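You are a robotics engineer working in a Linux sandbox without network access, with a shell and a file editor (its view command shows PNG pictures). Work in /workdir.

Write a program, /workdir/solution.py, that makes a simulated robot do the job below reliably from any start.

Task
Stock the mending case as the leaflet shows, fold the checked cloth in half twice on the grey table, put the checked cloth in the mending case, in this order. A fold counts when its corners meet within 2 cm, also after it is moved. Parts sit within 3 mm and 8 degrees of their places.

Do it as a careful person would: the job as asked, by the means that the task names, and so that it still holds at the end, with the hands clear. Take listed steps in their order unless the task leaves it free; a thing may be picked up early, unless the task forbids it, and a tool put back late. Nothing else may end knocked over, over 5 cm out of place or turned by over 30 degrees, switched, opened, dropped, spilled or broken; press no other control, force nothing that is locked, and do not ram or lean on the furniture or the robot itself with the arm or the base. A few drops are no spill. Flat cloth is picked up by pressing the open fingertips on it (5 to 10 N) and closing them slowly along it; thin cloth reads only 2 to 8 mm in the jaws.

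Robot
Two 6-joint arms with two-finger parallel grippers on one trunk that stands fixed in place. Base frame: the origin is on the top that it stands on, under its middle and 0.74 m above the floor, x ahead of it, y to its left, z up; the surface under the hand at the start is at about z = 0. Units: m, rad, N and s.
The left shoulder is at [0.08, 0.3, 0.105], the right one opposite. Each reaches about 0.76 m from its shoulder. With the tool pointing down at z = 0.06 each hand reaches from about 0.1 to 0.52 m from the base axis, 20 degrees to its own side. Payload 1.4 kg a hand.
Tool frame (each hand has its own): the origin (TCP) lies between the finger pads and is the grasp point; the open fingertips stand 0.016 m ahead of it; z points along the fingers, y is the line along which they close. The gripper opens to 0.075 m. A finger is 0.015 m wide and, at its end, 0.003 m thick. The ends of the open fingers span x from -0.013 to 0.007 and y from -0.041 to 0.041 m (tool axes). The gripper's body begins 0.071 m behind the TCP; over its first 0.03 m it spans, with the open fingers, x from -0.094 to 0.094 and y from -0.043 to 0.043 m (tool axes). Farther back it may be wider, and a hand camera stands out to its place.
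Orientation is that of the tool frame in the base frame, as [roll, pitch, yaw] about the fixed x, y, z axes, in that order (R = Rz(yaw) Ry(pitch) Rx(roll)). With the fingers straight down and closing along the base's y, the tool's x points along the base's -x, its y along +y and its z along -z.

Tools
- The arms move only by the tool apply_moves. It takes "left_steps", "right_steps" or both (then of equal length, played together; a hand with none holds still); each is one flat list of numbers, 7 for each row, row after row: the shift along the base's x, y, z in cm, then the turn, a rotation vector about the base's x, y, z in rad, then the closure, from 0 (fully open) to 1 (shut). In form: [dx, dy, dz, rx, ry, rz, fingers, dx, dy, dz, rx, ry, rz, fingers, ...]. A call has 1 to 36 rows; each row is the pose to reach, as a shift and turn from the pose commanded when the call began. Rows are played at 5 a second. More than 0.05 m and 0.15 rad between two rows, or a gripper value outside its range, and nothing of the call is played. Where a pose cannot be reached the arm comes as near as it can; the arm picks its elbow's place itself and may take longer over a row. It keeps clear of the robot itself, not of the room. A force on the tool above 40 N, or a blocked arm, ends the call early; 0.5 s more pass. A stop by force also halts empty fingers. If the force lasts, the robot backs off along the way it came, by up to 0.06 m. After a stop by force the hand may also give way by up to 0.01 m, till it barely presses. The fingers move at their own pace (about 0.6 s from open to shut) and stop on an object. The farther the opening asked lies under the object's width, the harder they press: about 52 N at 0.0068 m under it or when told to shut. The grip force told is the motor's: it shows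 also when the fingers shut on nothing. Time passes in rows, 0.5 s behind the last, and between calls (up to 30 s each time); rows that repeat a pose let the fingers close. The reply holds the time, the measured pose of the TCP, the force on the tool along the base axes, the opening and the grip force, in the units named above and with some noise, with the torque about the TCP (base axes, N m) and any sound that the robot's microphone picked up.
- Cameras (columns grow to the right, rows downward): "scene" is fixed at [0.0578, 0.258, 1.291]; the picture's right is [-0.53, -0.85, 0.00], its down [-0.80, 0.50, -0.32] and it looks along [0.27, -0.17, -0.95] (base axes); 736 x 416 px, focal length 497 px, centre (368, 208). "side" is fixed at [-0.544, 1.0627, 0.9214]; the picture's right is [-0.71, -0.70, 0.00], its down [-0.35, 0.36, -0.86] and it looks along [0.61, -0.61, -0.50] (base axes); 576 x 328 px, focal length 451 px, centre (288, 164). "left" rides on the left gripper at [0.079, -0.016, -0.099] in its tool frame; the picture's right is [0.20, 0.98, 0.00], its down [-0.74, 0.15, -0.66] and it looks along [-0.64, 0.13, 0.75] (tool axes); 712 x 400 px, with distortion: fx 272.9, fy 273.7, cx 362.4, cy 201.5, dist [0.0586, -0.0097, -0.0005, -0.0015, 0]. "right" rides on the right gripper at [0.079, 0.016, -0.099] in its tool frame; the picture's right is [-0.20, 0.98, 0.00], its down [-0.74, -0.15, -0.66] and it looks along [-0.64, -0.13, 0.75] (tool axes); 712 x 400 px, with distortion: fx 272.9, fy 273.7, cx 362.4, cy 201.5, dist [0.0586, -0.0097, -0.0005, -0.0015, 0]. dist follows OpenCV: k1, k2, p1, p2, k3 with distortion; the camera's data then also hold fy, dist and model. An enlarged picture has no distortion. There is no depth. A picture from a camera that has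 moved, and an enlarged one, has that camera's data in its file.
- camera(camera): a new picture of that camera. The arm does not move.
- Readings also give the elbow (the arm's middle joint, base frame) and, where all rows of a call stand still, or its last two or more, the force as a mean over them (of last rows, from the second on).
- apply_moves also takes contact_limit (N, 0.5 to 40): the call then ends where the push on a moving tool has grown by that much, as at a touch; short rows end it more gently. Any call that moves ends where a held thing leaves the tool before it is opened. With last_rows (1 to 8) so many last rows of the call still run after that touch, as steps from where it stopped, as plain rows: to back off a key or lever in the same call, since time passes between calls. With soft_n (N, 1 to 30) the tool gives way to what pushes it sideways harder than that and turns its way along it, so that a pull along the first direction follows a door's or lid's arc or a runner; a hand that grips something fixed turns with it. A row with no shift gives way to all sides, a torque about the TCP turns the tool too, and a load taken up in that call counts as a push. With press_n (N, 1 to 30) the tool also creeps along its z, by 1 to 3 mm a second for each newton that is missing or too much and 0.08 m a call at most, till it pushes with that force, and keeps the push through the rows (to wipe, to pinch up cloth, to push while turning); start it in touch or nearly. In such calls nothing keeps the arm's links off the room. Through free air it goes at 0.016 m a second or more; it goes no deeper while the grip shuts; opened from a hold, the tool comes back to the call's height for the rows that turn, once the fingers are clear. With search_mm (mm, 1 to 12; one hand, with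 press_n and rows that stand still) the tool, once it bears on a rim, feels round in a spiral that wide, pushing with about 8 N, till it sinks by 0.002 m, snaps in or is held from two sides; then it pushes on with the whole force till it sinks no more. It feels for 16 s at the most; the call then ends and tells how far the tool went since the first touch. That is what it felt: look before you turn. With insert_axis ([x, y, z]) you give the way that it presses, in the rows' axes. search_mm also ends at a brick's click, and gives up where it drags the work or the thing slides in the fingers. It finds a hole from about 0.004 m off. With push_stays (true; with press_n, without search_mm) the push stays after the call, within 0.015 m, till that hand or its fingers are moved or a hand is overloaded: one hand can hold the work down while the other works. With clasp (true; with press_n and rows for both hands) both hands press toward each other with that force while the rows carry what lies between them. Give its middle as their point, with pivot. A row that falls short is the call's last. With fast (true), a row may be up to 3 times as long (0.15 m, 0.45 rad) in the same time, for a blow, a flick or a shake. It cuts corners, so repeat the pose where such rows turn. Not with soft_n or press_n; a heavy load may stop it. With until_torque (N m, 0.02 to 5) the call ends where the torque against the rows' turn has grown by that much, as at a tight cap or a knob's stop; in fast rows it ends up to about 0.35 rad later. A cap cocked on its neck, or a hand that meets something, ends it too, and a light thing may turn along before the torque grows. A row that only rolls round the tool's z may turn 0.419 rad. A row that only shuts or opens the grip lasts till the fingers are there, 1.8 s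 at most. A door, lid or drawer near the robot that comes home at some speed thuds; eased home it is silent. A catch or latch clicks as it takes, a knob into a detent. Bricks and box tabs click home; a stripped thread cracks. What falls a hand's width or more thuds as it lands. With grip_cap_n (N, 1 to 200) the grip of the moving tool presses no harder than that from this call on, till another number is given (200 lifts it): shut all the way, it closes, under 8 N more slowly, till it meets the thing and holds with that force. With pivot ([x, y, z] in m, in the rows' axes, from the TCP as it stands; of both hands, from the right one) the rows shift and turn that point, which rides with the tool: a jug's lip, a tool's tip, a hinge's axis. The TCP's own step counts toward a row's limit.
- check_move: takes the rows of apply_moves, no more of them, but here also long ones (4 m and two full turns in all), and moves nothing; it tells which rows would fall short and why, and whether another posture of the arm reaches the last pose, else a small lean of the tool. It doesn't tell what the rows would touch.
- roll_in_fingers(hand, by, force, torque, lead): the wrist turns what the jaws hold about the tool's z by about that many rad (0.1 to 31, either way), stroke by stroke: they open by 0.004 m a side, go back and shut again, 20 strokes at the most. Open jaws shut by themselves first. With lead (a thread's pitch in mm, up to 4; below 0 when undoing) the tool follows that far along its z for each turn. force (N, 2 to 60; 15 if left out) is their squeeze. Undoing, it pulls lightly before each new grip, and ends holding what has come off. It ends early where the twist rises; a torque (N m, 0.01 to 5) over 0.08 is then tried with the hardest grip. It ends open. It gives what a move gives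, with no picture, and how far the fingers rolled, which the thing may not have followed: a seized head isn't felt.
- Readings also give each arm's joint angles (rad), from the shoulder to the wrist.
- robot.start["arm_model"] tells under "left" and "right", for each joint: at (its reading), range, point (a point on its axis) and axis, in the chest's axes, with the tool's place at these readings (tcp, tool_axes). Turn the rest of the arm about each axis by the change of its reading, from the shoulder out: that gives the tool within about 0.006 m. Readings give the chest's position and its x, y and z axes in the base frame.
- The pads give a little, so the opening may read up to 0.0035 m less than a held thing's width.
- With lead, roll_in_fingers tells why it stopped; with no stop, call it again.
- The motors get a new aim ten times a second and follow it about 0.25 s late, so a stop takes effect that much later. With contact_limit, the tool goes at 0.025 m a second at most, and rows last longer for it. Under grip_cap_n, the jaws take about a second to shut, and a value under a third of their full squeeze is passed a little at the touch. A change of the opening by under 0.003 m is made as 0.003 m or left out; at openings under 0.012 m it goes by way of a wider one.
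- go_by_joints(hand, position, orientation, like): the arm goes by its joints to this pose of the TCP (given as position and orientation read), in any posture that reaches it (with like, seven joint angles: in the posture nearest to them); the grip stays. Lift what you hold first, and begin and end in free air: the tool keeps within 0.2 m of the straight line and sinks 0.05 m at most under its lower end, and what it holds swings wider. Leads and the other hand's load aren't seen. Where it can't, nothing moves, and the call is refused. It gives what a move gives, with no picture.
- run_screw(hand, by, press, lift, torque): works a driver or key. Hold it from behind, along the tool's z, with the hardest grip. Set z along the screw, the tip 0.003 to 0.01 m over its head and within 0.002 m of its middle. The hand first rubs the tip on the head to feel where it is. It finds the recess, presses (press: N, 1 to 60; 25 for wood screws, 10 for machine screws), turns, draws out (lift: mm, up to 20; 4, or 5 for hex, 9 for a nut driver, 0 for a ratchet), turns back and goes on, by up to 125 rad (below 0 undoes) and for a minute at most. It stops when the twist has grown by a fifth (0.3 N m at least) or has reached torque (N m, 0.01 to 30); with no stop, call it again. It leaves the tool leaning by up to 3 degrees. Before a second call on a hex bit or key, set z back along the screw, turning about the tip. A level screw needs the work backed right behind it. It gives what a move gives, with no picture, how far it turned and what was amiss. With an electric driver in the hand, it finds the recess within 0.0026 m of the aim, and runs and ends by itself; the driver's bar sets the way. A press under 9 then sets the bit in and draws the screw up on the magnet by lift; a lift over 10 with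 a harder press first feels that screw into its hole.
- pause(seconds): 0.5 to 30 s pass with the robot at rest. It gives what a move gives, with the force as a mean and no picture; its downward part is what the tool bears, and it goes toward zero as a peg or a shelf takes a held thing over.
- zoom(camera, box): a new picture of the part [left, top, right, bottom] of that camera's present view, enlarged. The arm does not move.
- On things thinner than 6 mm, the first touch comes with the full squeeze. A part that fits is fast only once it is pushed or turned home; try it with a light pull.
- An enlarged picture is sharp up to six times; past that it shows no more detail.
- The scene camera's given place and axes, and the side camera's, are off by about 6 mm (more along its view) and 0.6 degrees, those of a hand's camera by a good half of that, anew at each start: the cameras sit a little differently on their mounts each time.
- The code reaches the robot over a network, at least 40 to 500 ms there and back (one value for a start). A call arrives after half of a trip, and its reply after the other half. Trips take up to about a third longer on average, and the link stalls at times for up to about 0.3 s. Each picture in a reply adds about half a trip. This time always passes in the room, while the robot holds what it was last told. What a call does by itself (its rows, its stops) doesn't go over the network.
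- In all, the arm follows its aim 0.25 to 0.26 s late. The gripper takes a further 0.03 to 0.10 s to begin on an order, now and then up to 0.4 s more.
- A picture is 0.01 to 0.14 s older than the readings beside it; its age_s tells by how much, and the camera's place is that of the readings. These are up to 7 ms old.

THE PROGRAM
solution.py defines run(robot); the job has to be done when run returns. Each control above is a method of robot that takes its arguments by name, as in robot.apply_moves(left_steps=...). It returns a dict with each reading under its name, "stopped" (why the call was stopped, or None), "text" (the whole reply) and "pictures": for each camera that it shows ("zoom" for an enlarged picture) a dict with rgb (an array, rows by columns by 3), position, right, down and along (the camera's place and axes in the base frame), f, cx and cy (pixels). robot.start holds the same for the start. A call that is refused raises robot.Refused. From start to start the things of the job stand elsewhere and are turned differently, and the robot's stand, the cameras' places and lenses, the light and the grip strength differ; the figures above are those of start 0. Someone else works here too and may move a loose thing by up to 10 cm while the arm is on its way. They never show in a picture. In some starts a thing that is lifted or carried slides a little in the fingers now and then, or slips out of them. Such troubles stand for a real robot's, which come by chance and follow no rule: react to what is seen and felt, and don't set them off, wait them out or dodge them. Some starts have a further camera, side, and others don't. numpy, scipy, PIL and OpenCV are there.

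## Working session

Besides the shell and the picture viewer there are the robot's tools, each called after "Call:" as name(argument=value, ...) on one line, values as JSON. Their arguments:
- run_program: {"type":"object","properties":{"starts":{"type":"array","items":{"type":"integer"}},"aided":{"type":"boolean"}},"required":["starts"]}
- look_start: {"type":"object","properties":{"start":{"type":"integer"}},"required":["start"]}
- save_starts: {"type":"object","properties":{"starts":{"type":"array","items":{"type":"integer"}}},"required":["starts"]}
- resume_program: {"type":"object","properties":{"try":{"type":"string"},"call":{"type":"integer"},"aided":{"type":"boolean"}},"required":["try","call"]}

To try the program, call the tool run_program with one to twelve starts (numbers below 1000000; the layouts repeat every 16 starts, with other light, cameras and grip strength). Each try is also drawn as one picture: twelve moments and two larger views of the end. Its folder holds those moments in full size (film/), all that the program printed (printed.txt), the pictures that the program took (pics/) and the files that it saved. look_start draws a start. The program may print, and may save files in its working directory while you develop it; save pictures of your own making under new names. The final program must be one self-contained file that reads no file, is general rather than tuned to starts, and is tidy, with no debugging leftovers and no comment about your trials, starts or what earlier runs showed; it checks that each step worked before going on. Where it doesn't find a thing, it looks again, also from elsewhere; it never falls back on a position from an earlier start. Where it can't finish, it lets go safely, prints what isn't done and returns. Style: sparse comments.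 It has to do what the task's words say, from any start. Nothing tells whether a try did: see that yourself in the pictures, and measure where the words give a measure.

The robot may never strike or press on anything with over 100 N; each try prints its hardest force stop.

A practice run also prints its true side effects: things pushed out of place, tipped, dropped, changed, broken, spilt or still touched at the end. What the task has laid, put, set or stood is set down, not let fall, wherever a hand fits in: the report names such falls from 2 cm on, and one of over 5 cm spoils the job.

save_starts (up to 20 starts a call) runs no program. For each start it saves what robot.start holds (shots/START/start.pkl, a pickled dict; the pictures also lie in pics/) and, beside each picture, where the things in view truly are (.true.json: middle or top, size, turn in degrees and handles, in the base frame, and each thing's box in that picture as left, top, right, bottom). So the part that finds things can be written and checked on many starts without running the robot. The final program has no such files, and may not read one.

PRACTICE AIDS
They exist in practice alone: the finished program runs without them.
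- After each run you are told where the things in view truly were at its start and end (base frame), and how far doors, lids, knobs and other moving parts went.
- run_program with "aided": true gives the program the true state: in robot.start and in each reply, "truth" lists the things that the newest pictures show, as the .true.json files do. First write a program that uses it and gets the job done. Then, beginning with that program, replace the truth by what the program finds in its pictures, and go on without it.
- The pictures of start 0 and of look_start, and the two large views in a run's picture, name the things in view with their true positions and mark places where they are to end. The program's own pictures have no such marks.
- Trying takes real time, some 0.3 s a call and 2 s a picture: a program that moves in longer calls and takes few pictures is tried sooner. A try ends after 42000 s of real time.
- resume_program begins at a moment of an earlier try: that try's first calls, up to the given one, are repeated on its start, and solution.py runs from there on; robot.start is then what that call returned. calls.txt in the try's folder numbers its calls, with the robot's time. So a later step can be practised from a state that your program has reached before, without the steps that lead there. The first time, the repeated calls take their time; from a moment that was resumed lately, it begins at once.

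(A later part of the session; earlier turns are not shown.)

View /workdir/v/a.png

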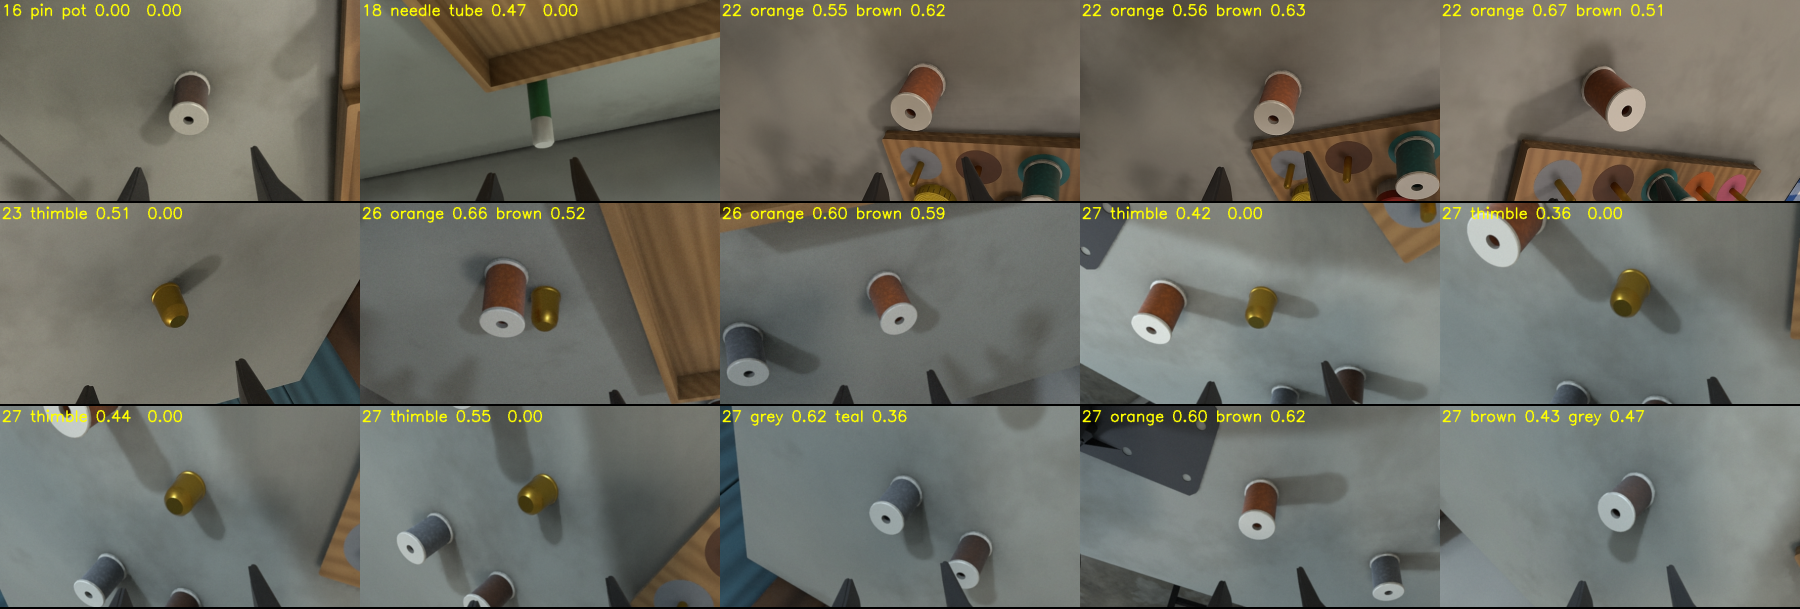

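```bash
cd /workdir && cat > t.py <<'EOF'
from devlib import *
VERB=0
rows=[];d=[]
for s in range(16,28):
    tp=trueparts(s)
    for m in runviews(f'136_start{s}'):
        if m['who'][-1] not in('inspect','sight'): continue
        v=load(m); off=m['case']@inverse(truecase(s))
        name,p=min(((k,apply(off,p)) for k,p in tp.items()),key=lambda kp:norm(v.project(kp[1]+.015*Z)-v.size/2))
        if norm(v.project(p+.015*Z)-v.size/2)>120: continue
        spots=flat(p)+grid(span(.009,.003),span(.009,.003),[0]); r=v.reduced(2500/np.median(v.scale(spots)))
        local=tint(grey_of(r.rgb))-TABLE_TINT; d.append((s,*(local-r.cast)))
        if name not in THREADS: continue
        b=max([x for n in THREADS for x in find_standing(r,n,spots,3)],key=lambda x:x.merit,default=None)
        if b is None or b.merit<.4: continue
        g=grid([.0117],np.linspace(.007,.025,6),np.linspace(-.75,.75,9),[NEAR],[ALWAYS],[0]); w=grid([.006,.009],[.034],np.linspace(-.9,.9,7),[NEAR,FAR],[ALWAYS],[0])
        c,wh=(lookup(r.soft,r.project(b.shape.lay_out(x,b.foot[None],Z[None],r.eye)[0][0])) for x in (g,w))
        wh=np.median(wh,0); t=tint(c)-tint(wh); o=np.argsort(norm(t))
        rows.append((name,m['who'][-1],*(np.median(tint(c),0)-r.cast),*(np.median(tint(c),0)-local),*np.median(t,0),*np.median(t[o[len(o)//2:]],0),np.median(c)/wh.mean()))
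for w in('inspect','sight'):
  for n in THREADS:
    a=np.array([r[2:] for r in rows if r[:2]==(n,w)]); print(f'{n:7}',len(a),*[f'{x:5.2f}..{y:5.2f}'+' |'*(i%2) for i,(x,y) in enumerate(zip(a.min(0),a.max(0)))])
d=np.array(d); print(*[(s,d[d[:,0]==s,1:].mean(0).round(2).tolist(),d[d[:,0]==s,1:].std(0).round(2).tolist()) for s in range(16,28)])
st=state('136_start22/state_need.pkl'); a=st.arm
for m in runviews('136_start22'):
    if m['n'] in (187,):
        t=m['tool']; 
        for dz in (0,.01,.02,.03,.04,.05):
            j=backward(a.root,backed(t,-dz))[None]; hand=np.vstack([finger_balls(.033),HAND_BALLS]); print(dz,self_clearance('right',j,hand),self_clearance('right',j-a.offsets,hand))
EOF
python3 t.py
```

```text
pink    12  0.45.. 0.58  0.08.. 0.22 |  0.43.. 0.58  0.09.. 0.21 |  0.45.. 0.59  0.16.. 0.28 |  0.50.. 0.64  0.19.. 0.30 |  0.30.. 0.56
orange  15  0.42.. 0.56 -0.60..-0.33 |  0.43.. 0.56 -0.59..-0.33 |  0.43.. 0.56 -0.54..-0.24 |  0.47.. 0.59 -0.68..-0.31 |  0.23.. 0.45
teal    12 -0.64..-0.38 -0.06.. 0.02 | -0.64..-0.38 -0.06.. 0.01 | -0.64..-0.38  0.03.. 0.09 | -0.84..-0.45  0.03.. 0.10 |  0.30.. 0.50
brown   14  0.06.. 0.26 -0.19..-0.04 |  0.11.. 0.24 -0.19..-0.06 |  0.10.. 0.24 -0.13..-0.01 |  0.12.. 0.29 -0.19..-0.02 |  0.22.. 0.38
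grey    12 -0.11..-0.01 -0.06.. 0.06 | -0.07..-0.02 -0.06.. 0.04 | -0.08.. 0.02  0.01.. 0.11 | -0.08.. 0.03  0.01.. 0.12 |  0.26.. 0.54
pink    27  0.38.. 0.58  0.04.. 0.22 |  0.35.. 0.58  0.04.. 0.20 |  0.38.. 0.59  0.15.. 0.25 |  0.42.. 0.63  0.16.. 0.27 |  0.45.. 0.77
orange  27  0.31.. 0.51 -0.47..-0.18 |  0.33.. 0.50 -0.47..-0.19 |  0.35.. 0.52 -0.42..-0.13 |  0.39.. 0.57 -0.61..-0.15 |  0.43.. 0.65
teal    23 -0.67..-0.30 -0.06.. 0.02 | -0.66..-0.30 -0.05.. 0.03 | -0.67..-0.29  0.02.. 0.07 | -0.81..-0.34  0.01.. 0.08 |  0.36.. 0.54
brown   27  0.06.. 0.21 -0.16..-0.06 |  0.07.. 0.21 -0.16..-0.08 |  0.06.. 0.25 -0.11.. 0.02 |  0.07.. 0.32 -0.17.. 0.02 |  0.27.. 0.58
grey    28 -0.08..-0.00 -0.06.. 0.04 | -0.08..-0.01 -0.05.. 0.05 | -0.05..-0.01  0.02.. 0.09 | -0.07..-0.02  0.02.. 0.12 |  0.27.. 0.77
(16, [-0.0, 0.0], [0.0, 0.0]) (17, [0.0, -0.01], [0.01, 0.01]) (18, [0.0, -0.02], [0.01, 0.01]) (19, [0.01, -0.01], [0.01, 0.01]) (20, [-0.0, 0.0], [0.0, 0.01]) (21, [0.01, -0.0], [0.01, 0.01]) (22, [-0.0, -0.01], [0.01, 0.01]) (23, [0.02, -0.01], [0.0, 0.0]) (24, [-0.0, -0.01], [0.01, 0.01]) (25, [-0.01, -0.01], [0.0, 0.01]) (26, [-0.0, -0.01], [0.01, 0.01]) (27, [-0.03, 0.02], [0.01, 0.01])
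0 [0.0091] [-0.0019]
0.01 [0.0091] [-0.0015]
0.02 [0.0095] [-0.0011]
0.03 [0.0099] [-0.0007]
0.04 [0.01] [-0.0002]
0.05 [0.0093] [0.0002]
```

```bash
cd /workdir && cat > t.py <<'EOF'
from devlib import *
VERB=0
rows=[]
for s in range(16,28):
    tp=trueparts(s)
    for m in runviews(f'136_start{s}'):
        if m['who'][-1] not in('inspect','sight'): continue
        v=load(m); off=m['case']@inverse(truecase(s))
        name,p=min(((k,apply(off,p)) for k,p in tp.items()),key=lambda kp:norm(v.project(kp[1]+.015*Z)-v.size/2))
        if norm(v.project(p+.015*Z)-v.size/2)>120 or name in THREADS: continue
        spots=flat(p)+grid(span(.009,.001),span(.009,.001),[0]); r=v.reduced(2500/np.median(v.scale(spots)))
        b=best_guess(r,name,spots,Z)
        if b.merit<.2: continue
        pts,_,sh=b.shape.lay_out(b.shape.patch,b.foot[None],Z[None],r.eye); c=lookup(r.soft,r.project(pts[0]))
        for i,col in enumerate(b.shape.colours):
            g=b.shape.patch[:,6]==i
            if sh[0][g].any(): rows.append((name,i,*(np.median(tint(c[g]),0)-r.cast),np.median(c[g].mean(1))/r.level,lookup(r.colour(col),r.project(pts[0][g])).mean(),b.merit))
for k in sorted({r[:2] for r in rows}):
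    a=np.array([r[2:] for r in rows if r[:2]==k]); print(k,len(a),*[f'{x:5.2f} {m:5.2f} {y:5.2f} |' for x,m,y in zip(a.min(0),np.median(a,0),a.max(0))])
EOF
python3 t.py; sed -n 120,199p src/1_geometry.py
```

```text
('needle tube', 0) 37 -0.79 -0.58 -0.36 | -0.57 -0.48 -0.30 |  0.30  0.43  0.57 |  0.29  0.92  1.00 |  0.36  0.74  0.85 |
('needle tube', 1) 37 -0.04 -0.01  0.04 | -0.12 -0.07 -0.01 |  0.74  1.13  1.61 |  0.95  1.00  1.00 |  0.36  0.74  0.85 |
('pin pot', 0) 41  0.74  1.03  1.29 | -0.21 -0.15 -0.10 |  0.24  0.47  0.61 |  0.77  0.98  1.00 |  0.39  0.81  0.86 |
('pin pot', 1) 40  0.02  1.20  1.38 | -0.24 -0.14 -0.07 |  0.34  0.53  0.91 |  0.02  1.00  1.00 |  0.39  0.81  0.86 |
('pin pot', 2) 41 -0.04 -0.02  0.01 | -0.09 -0.06 -0.02 |  0.70  1.05  1.25 |  1.00  1.00  1.00 |  0.39  0.81  0.86 |
('tape measure', 0) 43  0.07  0.13  0.16 | -1.47 -1.28 -1.06 |  0.53  0.71  0.86 |  0.80  1.00  1.00 |  0.73  0.92  0.95 |
('tape measure', 1) 43  0.09  0.14  0.17 | -1.50 -1.33 -0.93 |  0.50  0.88  1.11 |  0.97  1.00  1.00 |  0.73  0.92  0.95 |
('thimble', 0) 52  0.18  0.23  0.30 | -1.42 -0.98 -0.63 |  0.38  0.50  0.62 |  0.43  0.89  1.00 |  0.42  0.71  0.84 |
('thimble', 1) 52  0.08  0.25  0.30 | -1.59 -1.24 -0.88 |  0.28  0.44  0.81 |  0.02  1.00  1.00 |  0.42  0.71  0.84 |
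    return backed(pose(points, matrices), TIP)


def swung(tool, turns):
    """The tool turned about its fingertips."""
    return at_tip(tip(tool), rot(turns) @ tool[:3, :3])


def links(root, joints):
    """Frames of upper arm, forearm, wrist and tool for rows of joint angles."""
    def turn(i, axis):
        return rot(np.multiply.outer(joints[..., i], axis))
    upper = root @ pose(0 * Z, turn(0, Z)) @ pose([.02, 0, 0], turn(1, Y))
    fore = upper @ pose([0, 0, .264], turn(2, Y))
    wrist = fore @ pose([.245, 0, .06], turn(3, Y))
    tool = wrist @ pose([0, 0, -.074], turn(4, -X) @ turn(5, -Z) @ DOWN) @ pose(-WRIST)
    return upper, fore, wrist, tool


def forward(root, joints):
    return links(root, joints)[3]


def backward(root, tool):
    """Joint angles for tool poses; NaN where the arm is too short."""
    tool = inverse(root) @ tool
    wrist = place(tool) + tool[..., :3, :3] @ WRIST
    swing = heading(wrist)
    rest = rot(-np.multiply.outer(swing, Z)) @ tool[..., :3, :3] @ DOWN
    pitch = np.arctan2(rest[..., 0, 2], rest[..., 2, 2])
    bend = np.arcsin(np.clip(rest[..., 1, 2], -1, 1))
    roll = -np.arctan2(rest[..., 1, 0], rest[..., 1, 1])
    out = norm(flat(wrist)) - .02 + .074 * np.sin(pitch)
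    up = wrist[..., 2] + .074 * np.cos(pitch)
    fore = np.hypot(.245, .06)
    cosine = (out ** 2 + up ** 2 - .264 ** 2 - fore ** 2) / (2 * .264 * fore)
    fold = np.where(abs(cosine) < 1, np.arccos(np.clip(cosine, -1, 1)), np.nan)
    shoulder = np.arctan2(out, up) - np.arctan2(fore * np.sin(fold), .264 + fore * np.cos(fold))
    elbow = fold - np.arctan2(.245, .06)
    return np.stack([swing, shoulder, elbow, pitch - shoulder - elbow, bend, roll], -1)


def sag(joints):
    """How far the joints give under the arm's weight, unseen by the motors."""
    upper, fore, hand = np.cumsum(joints[..., 1:4], -1).T
    wrist = -1.42 * np.sin(hand)
    elbow = wrist + 1.28 * np.sin(fore) + 4.38 * np.cos(fore)
    return np.array([elbow + 7.44 * np.sin(upper), elbow, wrist]).T * [.0008, .0008, .009] @ np.eye(6)[1:4]


def in_range(joints, margin=.015):
    bent = joints[..., 2] > -1.15 + 2 * margin
    return ((joints > LOWER + margin) & (joints < UPPER - margin)).all(-1) & bent


def finger_thickness(z):
    return np.interp(z, [-.055, -.014, TIP], [.028, .007, .003])


FINGER = np.array([[.007, -.066], [.007, TIP], [-.005, TIP], [-.049, -.027], [-.097, -.049],
                   [-.097, -.066]])


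def finger_balls(gap):
    """Balls (x, y, z, radius) along the rims of both fingers, in the tool frame."""
    rim = np.vstack([np.linspace(a, b, int(norm(b - a) / .007) + 1, endpoint=False)
                     for a, b in zip(FINGER[:-1], FINGER[1:])])
    inset = np.c_[np.clip(rim[:, 0], -.094, .0055), np.minimum(rim[:, 1], TIP - .0015)]
    return np.array([[x, side * (gap / 2 + y), z, .0015] for x, z in inset for side in (1, -1)
                     for y in (.0015, finger_thickness(z) - .0015)])


HAND_BALLS = np.vstack([
    grid(np.linspace(-.083, -.005, 4), np.linspace(-.038, .038, 4), [-.079], [.015]),
    grid([-.044], [0], [-.11, -.14, -.166], [.036]),
    grid(np.linspace(0, .065, 6), [.013], [-.112], [.008]),
    [[.091, .019, -.111, .019]]])
LINK_BALLS = (grid([0], [0], np.linspace(0, .264, 9), [.042]),
              np.linspace([0, 0, .03, .05], [.245, 0, .06, .04], 7),
              np.array([[.045, 0, -.074, .042], [.07, 0, -.074, .032], [.035, 0, -.03, .035]]))
```

```bash
cd /workdir && cat > e.py <<'EOF'
from ed import *
f='2_vision.py'
between(f,"    'pink': (.58,","    'white':","""    'pink': (.52, .15, .36, .18, .15, 1.8),
    'orange': (.48, -.44, .24, .4, .15, 1.8),
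    'teal': (-.52, -.02, .42, .15, .1, 1.5),
    'brown': (.17, -.13, .2, .19, .1, .75),
    'grey': (-.05, 0, .08, .09, .2, .85),
    'red': (1.15, -.15, .6, .28, .1, 2),
    'yellow': (.13, -1.25, .09, .75, .3, 2.5),
    'gold': (.23, -1.15, .13, .6, .15, 1.6),
    'green': (-.62, -.48, .4, .28, .1, 1.5),
""")

f='3_room.py'
between(f,"    def grounded(self, points):","    def far_distance",'''    def grounded(self, points):
        """The points let down onto the table or the case."""
        x, y, _ = np.moveaxis(apply(inverse(self.case), points), -1, 0)
        inside = (CASE_FRONT < x) & (x < CASE_BACK) & (abs(y) < CASE_SIDE)
        return flat(points) + np.multiply.outer(inside * np.where(x < TRAY_FRONT, BOARD, TRAY_FLOOR), Z)

''')
between(f,"    def free_spots(self, step):",None,'''    def free_spots(self, step):
        spots = self.grounded(apply(self.table, grid(span(TABLE_HALF[0], step), span(TABLE_HALF[1], step), [0])))
        above = spots + .004 * Z
        near = [self.far_distance(above), body_distance(above), case_distance(apply(inverse(self.case), above))]
        return spots[np.min(near, 0) > .002]
''')

f='4_parts.py'
sub(f,'''    def moved(self, frame):''','''    @property
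    def upright(self):
        return self.axis[2] > .97

    def moved(self, frame):''')
sub(f,'''    def lay_out(self, rows''','''    def resting_height(self, axes):
        """How high the middle lies above the lowest point."""
        return abs(axes[..., 2:]) * self.height / 2 + norm(flat(axes))[..., None] * self.radius

    def lay_out(self, rows''')
sub(f,'''def fit_part(view, part,''','''def find_fallen(view, name, spots, tries=8):
    """Parts of this kind that lie, or stand on their head, near any of the spots."""
    shape = SHAPES[name]
    coarse = view.reduced(600 / np.median(view.scale(spots)))
    pixels = coarse.project(spots + shape.radius * Z)
    spots = spots[coarse.shows(pixels) & (lookup(blur(coarse.colour(shape.colours[0]), 5), pixels) > .05)]
    if not len(spots):
        return []
    axes = np.vstack([ring(0 * Z, 1, 24)[0], -Z])
    feet = spots + (shape.resting_height(axes) * Z - axes * shape.height / 2)[:, None]
    merit = np.array([part_merit(coarse, shape, *np.broadcast_arrays(*guesses)) for guesses in zip(feet, axes)])
    found = []
    for _ in range(tries):
        i, j = np.unravel_index(merit.argmax(), merit.shape)
        merit[np.ix_(axes @ axes[i] > .7, norm(spots - spots[j]) < .008)] = -1
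        found.append(closed_in(view, Part(name, feet[i, j], axes[i]), .002))
    return [part for part in found if not part.upright]


def closed_in(view, part, doubt):
    """The best guess near a part that may lie at any angle."""
    random = np.random.default_rng(0)
    guesses = random.normal(np.r_[part.middle, part.axis], [doubt, doubt, .001, .15, .15, .15], (2500, 6))
    for _ in range(7):
        axes = unit(guesses[:, 3:])
        feet = guesses[:, :3] - axes * part.shape.height / 2
        best = guesses[np.argsort(-part_merit(view, part.shape, feet, axes))[:25]]
        guesses = random.multivariate_normal(best.mean(0), 1.3 * np.cov(best.T), 400)
    return best_guess(view, part.name, feet, axes)


def thread_of(view, spool):
    """The colour of a spool's thread, judged against the grey round it."""
    rows = grid([.0117], np.linspace(.007, .025, 6), span(.75, .15), [NEAR], [ALWAYS], [0])
    points = spool.shape.lay_out(rows, spool.foot[None], spool.axis[None], view.eye)[0][0]
    seen = np.median(tint(lookup(view.soft, view.project(points))), 0) - tint(grey_of(view.rgb)) + TABLE_TINT
    return min(THREADS, key=lambda thread: norm(seen - COLOURS[thread][:2]))


def fit_part(view, part,''')
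sub(f,"""    spots = spots[view.shows(view.project(spots + shape.height / 2 * Z))]
    if not len(spots):
        return []
    merit = colour_merit(view, shape, spots, np.broadcast_to(Z, spots.shape))
""","""    merit = colour_merit(view, shape, spots, np.broadcast_to(Z, spots.shape))
    merit *= view.shows(view.project(spots + shape.height / 2 * Z))
""")
sub(f,"def find_standing(view, name, spots, tries=12):","def find_standing(view, name, spots, tries=5):")
sub(f,"near any of the spots on the table.","near any of the spots.")

f='5_robot.py'
sub(f,"""        near = [around.min(1), self_clearance(self.side, joints[reached], hand)]
""","""        near = [around.min(1), self_clearance(self.side, joints[reached], hand),
                self_clearance(self.side, joints[reached] - self.offsets, hand) - .002]
""")
sub(f,"""    calibrate_on_case(rig.right, apply(room.case, [.07, -.05, 0]))
""","""    calibrate_on_case(rig.right, apply(room.case, [.07, -.05, 0]))
    # So far all frames share the scene camera's error.
    error = np.mean([place(arm.root) - place(ROOTS[arm.side]) for arm in rig.arms], 0)
    for frame in (room.case, room.table, room.leaflet, rig.scene.frame, rig.left.root, rig.right.root):
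        if frame is not None:
            frame[:2, 3] -= error[:2]
""")

f='6_stock.py'
between(f,"        self.searches = self.failures = 0\n","    def face(self, part):",'''        self.searches = self.failures = 0
        self.fallen = None

    def detect(self, view, spots):
        """Parts that stand near the spots, and the fallen one however it lies."""
        view = view.reduced(2500 / np.median(view.scale(spots)))
        parts = [part for name in ORDER for part in find_standing(view, name, spots)]
        if self.fallen:
            parts += find_fallen(view, self.fallen.name, spots)
        for part in parts:
            if part.name in THREADS:
                part.name = thread_of(view, part)
                part.shape = SHAPES[part.name]
        return distinct(parts)

    def note(self, view, within=np.inf):
        """Add what is new in the view to the room."""
        near = (norm(self.spots - view.eye) < within) & view.shows(view.project(self.spots + .02 * Z))
        self.unseen[near] *= .2
        if not self.fallen:
            near &= self.spots[:, 2] == 0
        for part in self.detect(view, self.spots[near]) if near.any() else ():
            if part.merit > .38 and not any(old.distance(part.middle) < .006 or old.hides(part.middle[None], view.eye)
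                                            for old in self.room.parts):
                self.room.parts.append(part)
                dev('noted', part)  #D

    def search(self):
        """Look where least has been seen, in turn with the scene camera and with the hand."""
        arm, case = self.arm, self.room.case
        centre, radius = (self.fallen.foot, .1 + .03 * self.searches) if self.fallen else (apply(case, [.1, -.18, 0]), .45)
        interest = self.unseen * np.exp(-(norm(self.spots - centre) / radius) ** 4)
        sample = self.rig.random.choice(self.spots, 300, p=interest / interest.sum())
        if self.searches % 3 == 0:
            arm.stand_aside(sample)
            for spot in [centre] if self.fallen and not self.searches else apply(case, grid([-.08, .25], [-.16], [0])):
                self.note(self.rig.look(spot + grid([-.19, .19], [-.22, .22], [0])))
        else:
            tools = np.concatenate([arm.viewpoints(spot, (.24, .34), 25, .03) for spot in sample[:30]])
            tools = tools[tools[:, 2, 3] > .11]
            covered = arm.sees(tools, sample) & (norm(sample - place(tools @ arm.mount)[:, None]) < .4)
            arm.go_to_any(tools[np.argsort(-covered.sum(1))])
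            self.note(arm.look(sample if self.fallen else None), .5)
        self.searches += 1

''')
sub(f,"if found and found[0].merit > .5:","if found and found[0].merit > .42:")
between(f,"    def holds(self, part, leans","        room = np.min([arm.clearance(each, part.shape.width + spare",'''    def holds(self, part, leans, spare, without=None):
        """Tool poses that hold a part, with their leans and costs, the cheapest first."""
        arm, outward = self.arm, heading(self.arm.outward(part.foot))
        if part.upright:
            turns, point = span(2, .1), part.foot + (part.shape.reach + TIP - PINCH[2]) * Z
        else:
            turns, point = (heading(part.axis) - outward) % PI - [0, PI], part.middle + .003 * Z
        turns, leans = grid(turns, leans).T
        matrices = hand_down(outward + turns, leans)
        tools = pose(point - matrices @ PINCH, matrices)
''')
sub(f,"""            costs += 3 * ~self.room.in_sight(part, place(tools @ arm.mount))
""","""            costs += 3 * ~self.room.in_sight(part, place(tools @ arm.mount))
        if not part.upright:
            costs += 40 * abs(standing_lean(part.axis @ matrices) - .15)
""")
sub(f,'''class Stocker:''','''def standing_lean(axes):
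    """The lean of the hand at which a held part with this axis stands upright."""
    return np.arctan2(-axes[..., 0], -axes[..., 2])


class Stocker:''')
between(f,"    def sight(self, part, reach):","        dev('sighted'",'''    def sight(self, part, reach):
        """Find the part anew with the hand camera and return its shift; it is struck off if it has gone."""
        view = self.arm.look(around(part, reach + .006))
        rough = view.reduced(2500 / view.scale(part.middle))
        guess = best_guess(rough, part.name, part.foot + grid(span(reach, .002), span(reach, .002), [0]), part.axis)
        if part.upright:
            guess = best_guess(rough, part.name, guess.foot + grid(span(.003, .0005), span(.003, .0005), [0]), part.axis)
        else:
            guess = closed_in(rough, guess, .003)
        fitted = fit_part(view, guess, .003, .002) if guess.merit > .2 else guess
''')
sub(f,"""        shift, part.foot = fitted.foot - part.foot, fitted.foot
""","""        shift, part.foot, part.axis = fitted.middle - part.middle, fitted.foot, fitted.axis
""")
sub(f,"""        arm.held = part.moved(inverse(arm.tool))
        arm.held.foot[1] = 0
        self.check_hold()
        arm.glide(arm.raised(arm.goal, .022), .008)
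""","""        arm.held = held = part.moved(inverse(arm.tool))
        held.foot, held.axis = held.foot * [1, 0, 1], unit(held.axis * [1, 0, 1])
        self.check_hold()
        arm.glide(arm.raised(arm.goal, .022 + .7 * self.room.grounded(part.foot)[2]), .008)
""")
sub(f,"""        if arm.gap < held.shape.width - .006:
            raise Trouble('it slipped out of the fingers')
""","""        if not self.holding():
            raise Trouble('it slipped out of the fingers')
""")
sub(f,'''    def check_hold(self):''','''    def holding(self):
        return self.arm.gap > self.arm.held.shape.width - .006 and self.arm.read('finger_force') > 3

    def check_hold(self):''')
between(f,"    def standing_poses(self, foot):","        room = np.min([arm.clearance(each, held.shape.width + .008)",'''    def standing_poses(self, spot, most_lean=PI):
        """Tool poses that stand the held part on the spot, the best first, and the room round them."""
        arm, held = self.arm, self.arm.held
        turns = span(2, .1)
        matrices = hand_down(heading(arm.outward(spot)) + turns, np.clip(standing_lean(held.axis), -most_lean, most_lean))
        tools = pose(spot + held.shape.resting_height(matrices @ (held.axis * [1, 0, 1])) * Z - matrices @ held.middle, matrices)
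''')
sub(f,"""        part, case = self.held_in_case(self.room.case)
        for _ in range(3):
            upright""","""        part, case = self.held_in_case(self.room.case)
        for _ in range(3):
            upright""")
sub(f,"""        arm.go_to_any(shifted(self.standing_poses(self.seat(name))[0], (top - bottom + .016) * Z))
""","""        dev_drop(self)  #D
        arm.go_to_any(shifted(self.standing_poses(self.seat(name))[0], (top - bottom + .016) * Z))
""")
between(f,"    def set_aside(self):",None,'''    def set_aside(self):
        """Stand the held part, as upright as the hand can, on a free spot within easy reach."""
        arm, room = self.arm, self.room
        spots = self.spots[(self.unseen < .3) & (apply(inverse(room.case), self.spots)[:, 1] < .06)][::23]
        ease = (np.minimum(room.distance(flat(spots) + .03 * Z), .06) - .5 * abs(norm(spots - flat(place(arm.root))) - .3)
                - .1 * norm(spots - place(arm.tool)) + room.on_table(spots, .05))
        for lean in np.arange(min(abs(standing_lean(arm.held.axis)), 1.1), -.01, -.07):
            for spot in spots[np.argsort(-ease)[:300:10]]:
                tools, clear = self.standing_poses(spot, lean)
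                with suppress(Trouble):
                    arm.go_to_any(shifted(tools[clear > .001], .02 * Z))
                    dev('ASIDE', spot, 'lean', standing_lean(arm.held.axis), lean)  #D
                    self.check_hold()
                    height = arm.held.moved(arm.tool).balls()[:, 2].min() - .002 - spot[2]
                    arm.quiver(line(arm.goal, shifted(arm.tool, -(height + .003) * Z), .002), 1)
                    part = self.release()
                    if part.axis[2] < .995:
                        part.foot, part.axis, part.known, self.fallen = spot, Z, False, part
                    return
                if not self.holding():
                    raise Trouble('it slipped out of the fingers')
        raise Trouble('there is no room to set it down')

    def recover(self):
        """Get the hand free and empty after a step that did not work."""
        arm = self.arm
        self.rig.call('pause', seconds=.5)
        if norm(place(arm.goal) - place(arm.tool)) > .009 or arm.halted:
            arm.retake_aim()
        if arm.held is not None and self.holding():
            arm.glide(arm.raised(arm.goal, .03), .008)
            with suppress(Trouble):
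                self.check_hold()
            self.set_aside()
            return
        if arm.held is not None:
            self.fallen, arm.held = Part(arm.held.name, self.room.grounded(tip(arm.tool))), None
            self.lose(self.fallen)
        if arm.tool[2, 3] < .07:
            arm.set_opening(min(arm.gap + .012, OPEN))
            arm.withdraw()

    def lose(self, part):
        dev('LOST', part)  #D
        self.unseen[norm(self.spots - part.foot) < .13], self.searches = 1, 0

    def fell_home(self):
        """Whether the fallen part has dropped into its seat."""
        part = Part(self.fallen.name, self.seat(self.fallen.name))
        if norm(self.fallen.foot - part.foot) > .05:
            return False
        self.face(part)
        if not self.sits(part, self.room.case):
            return False
        self.room.parts[:] = [old for old in self.room.parts if norm(old.middle - part.middle) > .017] + [part]
        part.known = True
        return True

    def stock(self, name):
        """Set a part in its place. Returns the fault if that cannot be done."""
        save_state(self, self.rig, name[:4].strip())  #D
        self.fallen = None
        for self.failures in range(10):
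            try:
                if self.failures:
                    self.recover()
                if not (self.fallen and self.fell_home()):
                    self.pick(self.find(name))
                    self.insert()
                return None
            except Trouble as trouble:
                reason = trouble
                dev('TROUBLE', name, reason)  #D
        self.recover()
        return f'set the {name}{" spool" * (name in THREADS)} in its place ({reason})'

    def stock_all(self):
        """Stock the case in the leaflet's order. Returns what could not be done."""
        while len(self.room.parts) < len(ORDER) and self.searches < 5:
            self.search()
        return [fault for fault in map(self.stock, ORDER) if fault]
''')
sub(f,"""        last_search = self.searches + 9
""","""        last_search = min(self.searches + 9, 24)
""")
sub(f,"""        raise Trouble('it was not found')
""","""        self.fallen = self.fallen or Part(name, apply(self.room.case, PARTS_MIDDLE))
        raise Trouble('it was not found')
""")
sub(f,"(apply(case, [.1, -.18, 0]), .45)","(apply(case, PARTS_MIDDLE), .45)")
sub(f,"PINCH = np.array([0, 0, .009])\n","PINCH = np.array([0, 0, .009])\nPARTS_MIDDLE = np.array([.1, -.18, 0])\n")
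sub(f,"        self.fallen = None\n        for self.failures in range(10):","        self.fallen, self.searches = None, 0\n        for self.failures in range(10):")
f='5_robot.py'
sub(f,"        self.held = None\n        self.mirror","        self.held, self.halted = None, False\n        self.mirror")
sub(f,"""        self.aim = self.read_pose
        with suppress(Trouble):""","""        self.aim, self.halted = self.read_pose, False
        with suppress(Trouble):""")
sub(f,"""                    arm.aim = arm.read_pose
                    if 'contact_limit' not in options:
                        raise Stopped(reply['stopped'] or f'the {arm.side} arm fell short')
            if reply['stopped']:
                return True
        return False
""","""                    arm.aim, arm.halted = arm.read_pose, True
                    fault = reply['stopped'] or f'the {arm.side} arm fell short'
            if fault:
                raise Stopped(fault)
""")
sub(f,"            short = 'out of reach' in reply['text']\n","            short, fault = 'out of reach' in reply['text'], None\n")
sub(f,'given for each arm that moves. Returns whether a touch ended them."""','given for each arm that moves."""')
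EOF
python3 e.py; grep -n "contact_limit" src/*; grep -n "def play" -A28 src/5_robot.py | tail -14
```

```text
360-                steps.update(arm.steps(aims[some], openings[some]))
361-            reply = self.call('apply_moves', **steps, **options)
362-            short, fault = 'out of reach' in reply['text'], None
363-            for arm, (aims, openings) in rows.items():
364-                arm.aim, arm.opening = aims[some[-1]], openings[some[-1]]
365-                if reply['stopped'] or short and norm(place(arm.aim) - place(arm.read_pose)) > .015:
366-                    arm.aim, arm.halted = arm.read_pose, True
367-                    fault = reply['stopped'] or f'the {arm.side} arm fell short'
368-            if fault:
369-                raise Stopped(fault)
370-
371-    def carry(self, ways, step=.012, opening=None):
372-        """Move the hands in step through their lists of poses."""
373-        rows = {arm: [arm.goal] for arm in ways}
```

```bash
cd /workdir && cat > e.py <<'EOF'
from ed import *
f='5_robot.py'
sub(f,"""            with suppress(Trouble):
                return self.travel(tool)
""","""            try:
                return self.travel(tool)
            except Trouble:
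                if self.held and self.halted:
                    raise
""")
f='6_stock.py'
between(f,"        for lean in np.arange(min(abs(standing_lean","    def recover(self):",'''        for lean in np.arange(min(abs(standing_lean(arm.held.axis)), 1.1), -.01, -.07):
            choices = (self.standing_poses(spot, lean) for spot in spots[np.argsort(-ease)[:300:10]])
            tools = [tools[0] for tools, clear in choices if len(tools) and clear[0] > .001]
            if tools:
                break
        else:
            raise Trouble('there is no room to set it down')
        arm.go_to_any(shifted(np.array(tools), .02 * Z))
        self.check_hold()
        part = arm.held.moved(arm.tool)
        spot = room.grounded(part.middle)
        dev('ASIDE', spot, 'lean', standing_lean(arm.held.axis), lean)  #D
        arm.quiver(line(arm.goal, shifted(arm.tool, spot + (part.shape.resting_height(part.axis) - .003) * Z - part.middle), .002), 1)
        part = self.release()
        if part.axis[2] < .995:
            part.foot, part.axis, part.known, self.fallen = spot, Z, False, part
            self.lose(part)

''')
sub(f,"""        self.room.parts.remove(part)
        arm.held = held""","""        self.room.parts.remove(part)
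        self.fallen = None
        arm.held = held""")

f='7_cloth.py'
sub(f,'''    def arc(self, drift, turn):''','''    def facing(self, direction):
        """The same rectangle with its x axis as near to the direction as can be."""
        edge, *size = max(self.edges(), key=lambda each: each[0][:3, 0] @ direction)
        return Sheet(pose(place(self.frame), edge), size, self.filled)

    def arc(self, drift, turn):''')
sub(f,"def find_sheet(views, room):","def find_sheet(views, room, direction):")
sub(f,"size, areas.max() / np.prod(size))\n","size, areas.max() / np.prod(size)).facing(direction)\n")
sub(f,"""        views = []
        for attempt in range(5):""","""        direction, views = self.sheet.frame[:3, 0] if self.sheet else X, []
        for attempt in range(5):""")
sub(f,"find_sheet(views, self.room)","find_sheet(views, self.room, direction)")
sub(f,"""                choices += [(left_over + abs(ahead), dict(zip(rig.arms, middle + ahead * X + np.outer([.12, -.12], across))),
                             drift, part) for ahead in (0, -.03, .03)]
""","""                lead = .06 * unit(drift)[0] * long.all()
                choices += [(left_over + abs(ahead - lead) / 2, dict(zip(rig.arms, middle + ahead * X + np.outer([.12, -.12], across))),
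                             drift, part) for ahead in span(.06 if long.all() else .03, .03)]
""")
sub(f,"        area = self.sheet.points() + .012 * Z\n","        area = self.sheet.points(-.008) + .012 * Z\n")
sub(f,'under the fingertips. Returns the turn that was made."""','under the fingertips."""')
sub(f,"""        self.sheet.frame = motions[-1] @ self.sheet.frame
""","""        self.sheet.frame = motions[-4] @ self.sheet.frame
""")
between(f,"        return heading(motions[-1, :3, 0])\n","        fold = kind(self.rig",'''        self.survey()

    def arrange(self, goal, yaw, play=.016):
        for attempt in range(7):
            turn = heading(rot(yaw * Z) @ self.sheet.frame[0, :3])
            if max(.13 * abs(turn), norm(place(self.sheet.frame) - goal)) < play + .003 * attempt:
                return
            self.slide(goal, turn)
        raise Trouble('the cloth does not slide')

    def fold(self, kind):
        if kind is FirstFold:
            self.sheet = self.sheet.facing(X)
            self.arrange(self.beside + [.3, .16, 0], 0)
        else:
            self.arrange(self.beside + [.285, .125, 0], -PI / 2)
''')
sub(f,"self.arrange(flat(apply(self.tray, [.275, .02, 0])), X, -Y, .025)","self.arrange(flat(apply(self.tray, [.275, .02, 0])), -PI / 2, .025)")
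sub(f,"""(heading(self.sheet.frame[:3, 0]) + PI / 4) % (PI / 2))
            self.survey()
""","""(heading(self.sheet.frame[:3, 0]) + PI / 4) % (PI / 2))
""")
sub(f,"def within_reach(self, most_splay):","def within_reach(self):")
sub(f,"[self.tool(arm, 0, height) for height in (0, .02)]","[self.tool(arm, -.016, height) for height in (-.01, .02)]")
sub(f,"self.splays[arm] > most_splay","self.splays[arm] > .82")
sub(f,"within_reach(.75)","within_reach()",0)
sub(f,"""        self.see_corners(arms, 1)
        for arm in arms:
            arm.settle""","""        self.see_corners(arms, 1)
        self.within_reach()
        for arm in arms:
            arm.settle""")
sub(f,"            if T.get('first') and self.LAYERS == 2 and not attempt: self.see_corners(arms, 1); self.pinch(arms[:1], 0); arms = arms[1:]  #D\n","")
open('src/dev_hooks.py','a').write('''def dev_drop(st):
    arm = st.arm; name = arm.held.name
    if name not in T.get('drop', {}): return
    share = T['drop'].pop(name); x, y, top, bottom = SEATS[name]
    def follow(tools, *a, **k):
        del arm.follow; arm.follow(tools[:max(1, int(share * len(tools)))])
    arm.follow = follow
    try: arm.go_to_any(shifted(st.standing_poses(st.seat(name))[0], (top - bottom + .016) * Z))
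    except Trouble: arm.__dict__.pop('follow', 0)
    if T.get('tilt'):
        for lean in (.7, .5, .3):
            t = shifted(arm.goal @ pose(0 * Z, rot(-lean * Y)), .005 * Z)
            if arm.clearance([t], held=arm.held)[0] > .003: arm.glide(t); break
    arm.follow([arm.goal] * 4, [arm.held.shape.width + .02] * 4); arm.opening = 0
    dev('DROP', arm.held.moved(arm.tool)); arm.opening = arm.gap; raise Trouble('dropped')
''')
EOF
python3 e.py; sed -i 's/within_reach(.75)/within_reach()/' x/c13.py; cat mock.py; cat x/c18.py; cat x/stock.py; cat bx.py
```

```text
"""mock.py starts...: dry-run the built solution.py's cloth main with ideal kinematics and vision"""
import sys,pickle,os,types,numpy as np
src=open('/workdir/solution.py').read()
for n in map(int,sys.argv[1:]):
    M=types.ModuleType('sol'); sys.modules['sol']=M; G=M.__dict__; exec(compile(src,'solution.py','exec'),G)
    start=pickle.load(open(f'/workdir/shots/{n}/start.pkl','rb')); os.makedirs('/tmp/mock',exist_ok=True); os.chdir('/tmp/mock')
    R=G['Rotation']; pose=G['pose']
    class Robot:
        class Refused(Exception): pass
        def __init__(s):
            s.start=start; s.r={k:v for k,v in start.items() if k!='pictures'}; s.r['text']=''; s.r['stopped']=None
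        def apply_moves(s,**k):
            for h in ('left','right'):
                if h+'_steps' in k:
                    rows=np.array(k[h+'_steps']).reshape(-1,7); d=np.diff(np.vstack([np.zeros(7),rows]),axis=0)
                    assert len(rows)<=36 and np.isfinite(rows).all()
                    if np.linalg.norm(d[:,:3],axis=1).max()>5 or np.linalg.norm(d[:,3:6],axis=1).max()>.15: raise s.Refused('row too long')
                    l=rows[-1]; s.r[h+'_position']=np.array(s.r[h+'_position'])+l[:3]/100
                    s.r[h+'_orientation']=(R.from_rotvec(l[3:6])*R.from_euler('xyz',s.r[h+'_orientation'])).as_euler('xyz'); s.r[h+'_finger_gap']=max(.075*(1-l[6]),.003)
            s.r['clock']+=len(rows)/5+.8; return dict(s.r)
        def check_move(s,**k): return dict(text='')
        def pause(s,**k): return dict(s.r)
        def camera(s,**k): return dict(s.r)
        def go_by_joints(s,**k): return dict(s.r)
    G['Arm'].look=lambda s,p=None:None; G['Rig'].look=lambda s,p=None:None
    G['find_corner']=lambda v,g,*a,**k:g; G['dev_now']=lambda *a:None; G['save_state']=lambda *a:None; G['true_corners']=lambda r:None
    def fs(views,room):
        f=sys._getframe(1).f_locals['self']
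        return f.sheet or G['Sheet'](pose(G['apply'](room.case,[.1,.36,0]),G['rot'](.2*G['Z'])),[.34,.34],.93)
    G['find_sheet']=fs; G['cloth_evidence']=lambda v,p:np.ones(len(p))
    for f in ('left_behind',): G[f]=lambda *a:False
    G['run'](Robot()); print('==',n); os.system("grep -v '^[0-9]* [0-9]*s    ' log.txt | grep -E 'TIGHT|CRASH|slide|END|TROUBLE' | cut -c1-210")

def run(robot):
  try:
    n,rig=ready(robot); T.update(now=1,room=1); T.update(VAR.get(n,{})); dev('VAR',VAR.get(n)); virtual_parts(rig); f=Folder(rig)
    f.persist(f.fold_twice); f.persist(f.stow)
  except Exception as e: dev('CRASH',repr(e),[(x.name,x.lineno) for x in traceback.extract_tb(e.__traceback__)])
def run(robot):
    try:
        rig=Rig(robot); learn_room(rig); st=Stocker(rig)
        st.stock_all()
        rig.right.stand_aside(apply(rig.room.case,rectangle(-.02,.06,.1,0))); rig.look(apply(rig.room.case,rectangle(-.03,.08,.12,.02)))
        save_state(st,rig,'stocked')
    except Exception: dev('CRASH',traceback.format_exc()[-700:])
"""bx.py main.py... : build with start ids and saved calibrations"""
import sys,glob,pickle,subprocess,base64,zlib
ids={}
for f in glob.glob('shots/*/start.pkl'):
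    p=pickle.load(open(f,'rb'))['pictures']['scene']; ids[round(p['f']+1000*p['position'][0]+777*p['position'][2],2)]=int(f.split('/')[1])
rigs={int(f.split('/')[1][:-4]):base64.b64encode(zlib.compress(open(f,'rb').read())) for f in glob.glob('rigs/*.pkl')}
open('x/_ids.py','w').write(f'''import base64,zlib
IDS={ids!r}
RIGS={rigs!r}
def start_id(robot):
    p=robot.start['pictures']['scene']; return IDS.get(round(p['f']+1000*p['position'][0]+777*p['position'][2],2))
def ready(robot):
    n=start_id(robot)
    if n in RIGS:
        rig=load_state(zlib.decompress(base64.b64decode(RIGS[n]))); rig.robot=robot; rig.reading=robot.start
        for a in rig.arms: a.take_reading(); a.aim=a.read_pose; a.opening=OPEN; a.retake_aim()
    else:
        rig=Rig(robot); learn_room(rig); save_state(rig,rig,'rig')
    return n,rig
''')
subprocess.run(['python3','build.py','x/_ids.py']+sys.argv[1:])
```

```bash
cd /workdir && cat > e.py <<'EOF'
from ed import *
sub('7_cloth.py',"turn = heading(rot(yaw * Z) @ self.sheet.frame[0, :3])","turn = rotvec(pose(goal, rot(yaw * Z)) @ inverse(self.sheet.frame))[2]")
EOF
python3 e.py; echo "Arm.halted = False" >> src/dev_hooks.py; sed -i 's/def fs(views,room):/def fs(views,room,d):/' mock.py; python3 bx.py x/var.py x/c18.py && timeout 550 python3 -u mock.py 0 6 13 2 | grep -v "pinch\|squeeze"
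cat > x/drop.py <<'EOF'

def run(robot):
    try:
        n,rig=ready(robot); st=Stocker(rig); r=np.random.default_rng(n)
        T['drop']={name:r.uniform(.2,1.1) for name in ORDER}; T['tilt']=n%4!=0
        dev('END',st.stock_all())
        rig.right.stand_aside(apply(rig.room.case,rectangle(-.02,.06,.1,0))); rig.look(apply(rig.room.case,rectangle(-.1,.3,.3,.02)))
    except Exception: dev('CRASH',traceback.format_exc()[-700:])
EOF
python3 bx.py x/drop.py
```

```text
2431 lines
== 0
16 27s  slide [0.3    0.1698 0.    ] -0.2 left right [0.33 0.34 0.29 0.29] [0.33 0.1  0.25 0.06] expect sheet [307. 174.] 0.02 [340. 340.] 0.93
35 69s  TIGHT r ['fold', 'make', 'go', 'carry'] 4 [ 0.49 -0.02  0.03] own 209 range 0.43
67 151s  slide [0.285  0.1348 0.    ] -1.5708 left right [0.32 0.3  0.4  0.13] [0.32 0.06 0.16 0.13] expect sheet [288. 135.] -1.50 [166. 333.] 1.00
95 220s  TIGHT r ['make', 'stroke_open', 'stroke', 'pin_and_open'] 12 [ 0.27 -0.03  0.07] own 164 range 0.72
99 230s  TIGHT r ['make', 'stroke_open', 'stroke', 'pin_and_open'] 11 [ 0.28 -0.05  0.07] own 169 range 0.74
116 266s  slide [0.4243 0.1348 0.    ] -1.5708 left [0.32 0.22 0.5  0.17] expect sheet [448. 138.] -1.51 [166. 166.] 1.00
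== 6
16 27s  slide [0.3   0.168 0.   ] -0.2 left right [0.33 0.34 0.29 0.29] [0.33 0.1  0.25 0.06] expect sheet [307. 173.] 0.02 [340. 340.] 0.93
35 69s  TIGHT r ['fold', 'make', 'go', 'carry'] 5 [ 0.49 -0.02  0.03] own 209 range 0.41
67 150s  slide [0.285 0.133 0.   ] -1.5708 left right [0.35 0.3  0.4  0.1 ] [0.35 0.06 0.16 0.1 ] expect sheet [288. 134.] -1.50 [166. 333.] 1.00
91 210s  TIGHT r ['fold_twice', 'fold', 'make', 'stroke_open'] 11 [ 0.24 -0.03  0.07] own 117 range 1.13
99 229s  TIGHT r ['make', 'stroke_open', 'stroke', 'pin_and_open'] 12 [ 0.27 -0.05  0.08] own 170 range 0.74
117 267s  slide [0.415  0.1332 0.    ] -1.5708 left [0.32 0.22 0.5  0.17] expect sheet [445. 131.] -1.51 [166. 166.] 1.00
126 284s  slide [0.415  0.1332 0.    ] -0.0604 left [0.4  0.13 0.37 0.14] expect sheet [423. 132.] -1.53 [166. 166.] 1.00
== 13
5 3s  TIGHT r ['stand_aside', 'go_to_any', 'travel', 'follow'] -29 [ 0.15 -0.72  0.29] own 153 range 0.22
17 31s  slide [0.3    0.0743 0.    ] -0.2 left right [0.26 0.18 0.27 0.2 ] [ 0.26 -0.06  0.22 -0.03] expect sheet [303.  71.] 0.04 [340. 340.] 0.93
66 149s  slide [0.285  0.0393 0.    ] -1.5708 left right [0.32 0.21 0.4  0.04] [ 0.32 -0.03  0.16  0.04] expect sheet [288.  40.] -1.50 [166. 333.] 1.00
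115 262s  slide [ 0.3769 -0.0264  0.    ] -1.5708 left [ 0.39  0.12  0.43 -0.05] expect sheet [379. -23.] -1.51 [166. 166.] 1.00
== 2
16 26s  slide [0.3    0.0378 0.    ] -0.2 left right [0.29 0.11 0.29 0.16] [ 0.29 -0.13  0.25 -0.07] expect sheet [302.  31.] 0.03 [340. 340.] 0.93
66 148s  slide [0.285  0.0028 0.    ] -1.5708 left right [0.32 0.17 0.4  0.  ] [ 0.32 -0.07  0.16  0.  ] expect sheet [288.   3.] -1.50 [166. 333.] 1.00
114 263s  slide [ 0.3782 -0.0928  0.    ] -1.5708 right [ 0.39  0.06  0.4  -0.11] expect sheet [381. -89.] -1.52 [166. 166.] 1.00
2431 lines
```

```bash
cd /workdir && cat > t.py <<'EOF'
from devlib import *
rig=state('../rigs/13.pkl'); rig.reading=pickle.load(open('shots/13/start.pkl','rb'))
for a in rig.arms: a.take_reading(); a.aim=a.read_pose; a.opening=OPEN
a=rig.right; print(a.clearance([a.tool]),place(rig.room.table))
rig.allows=lambda w:True
def follow(t): print(a.clearance(t).round(3)); print(place(np.array(t)).round(2)[[0,1,2,-1]]); print(a.clearance(a.sweep([a.tool,t[-1]])).round(3))
a.follow=follow
a.stand_aside(rig.room.free_spots(.05))
EOF
python3 t.py
```

```text
[-0.0337] [ 0.303 -0.08   0.   ]
[-0.029 -0.02  -0.008 -0.005 -0.007 -0.011 -0.013 -0.014 -0.013 -0.01  -0.005  0.002  0.01   0.021  0.033  0.046  0.053  0.055  0.059  0.063  0.067  0.067  0.067]
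[[ 0.09 -0.66  0.12]
 [ 0.09 -0.66  0.14]
 [ 0.09 -0.66  0.16]
 [-0.02 -0.63  0.44]]
[-0.034 -0.033 -0.033 -0.032 -0.032 -0.031 -0.03  -0.03  -0.029 -0.028 -0.026 -0.025 -0.025 -0.026 -0.027 -0.028 -0.029 -0.03  -0.03  -0.03  -0.031 -0.03  -0.03  -0.03  -0.03  -0.029 -0.029 -0.028
 -0.027 -0.026 -0.025 -0.023 -0.022 -0.02  -0.018 -0.016 -0.014 -0.012 -0.009 -0.007 -0.004 -0.001  0.002  0.005  0.008  0.012  0.015  0.019  0.022  0.026  0.03   0.034  0.038  0.042  0.044  0.046
  0.047  0.048  0.049  0.05   0.051  0.052  0.054  0.055  0.057  0.058  0.06   0.062  0.064  0.066  0.067]
```

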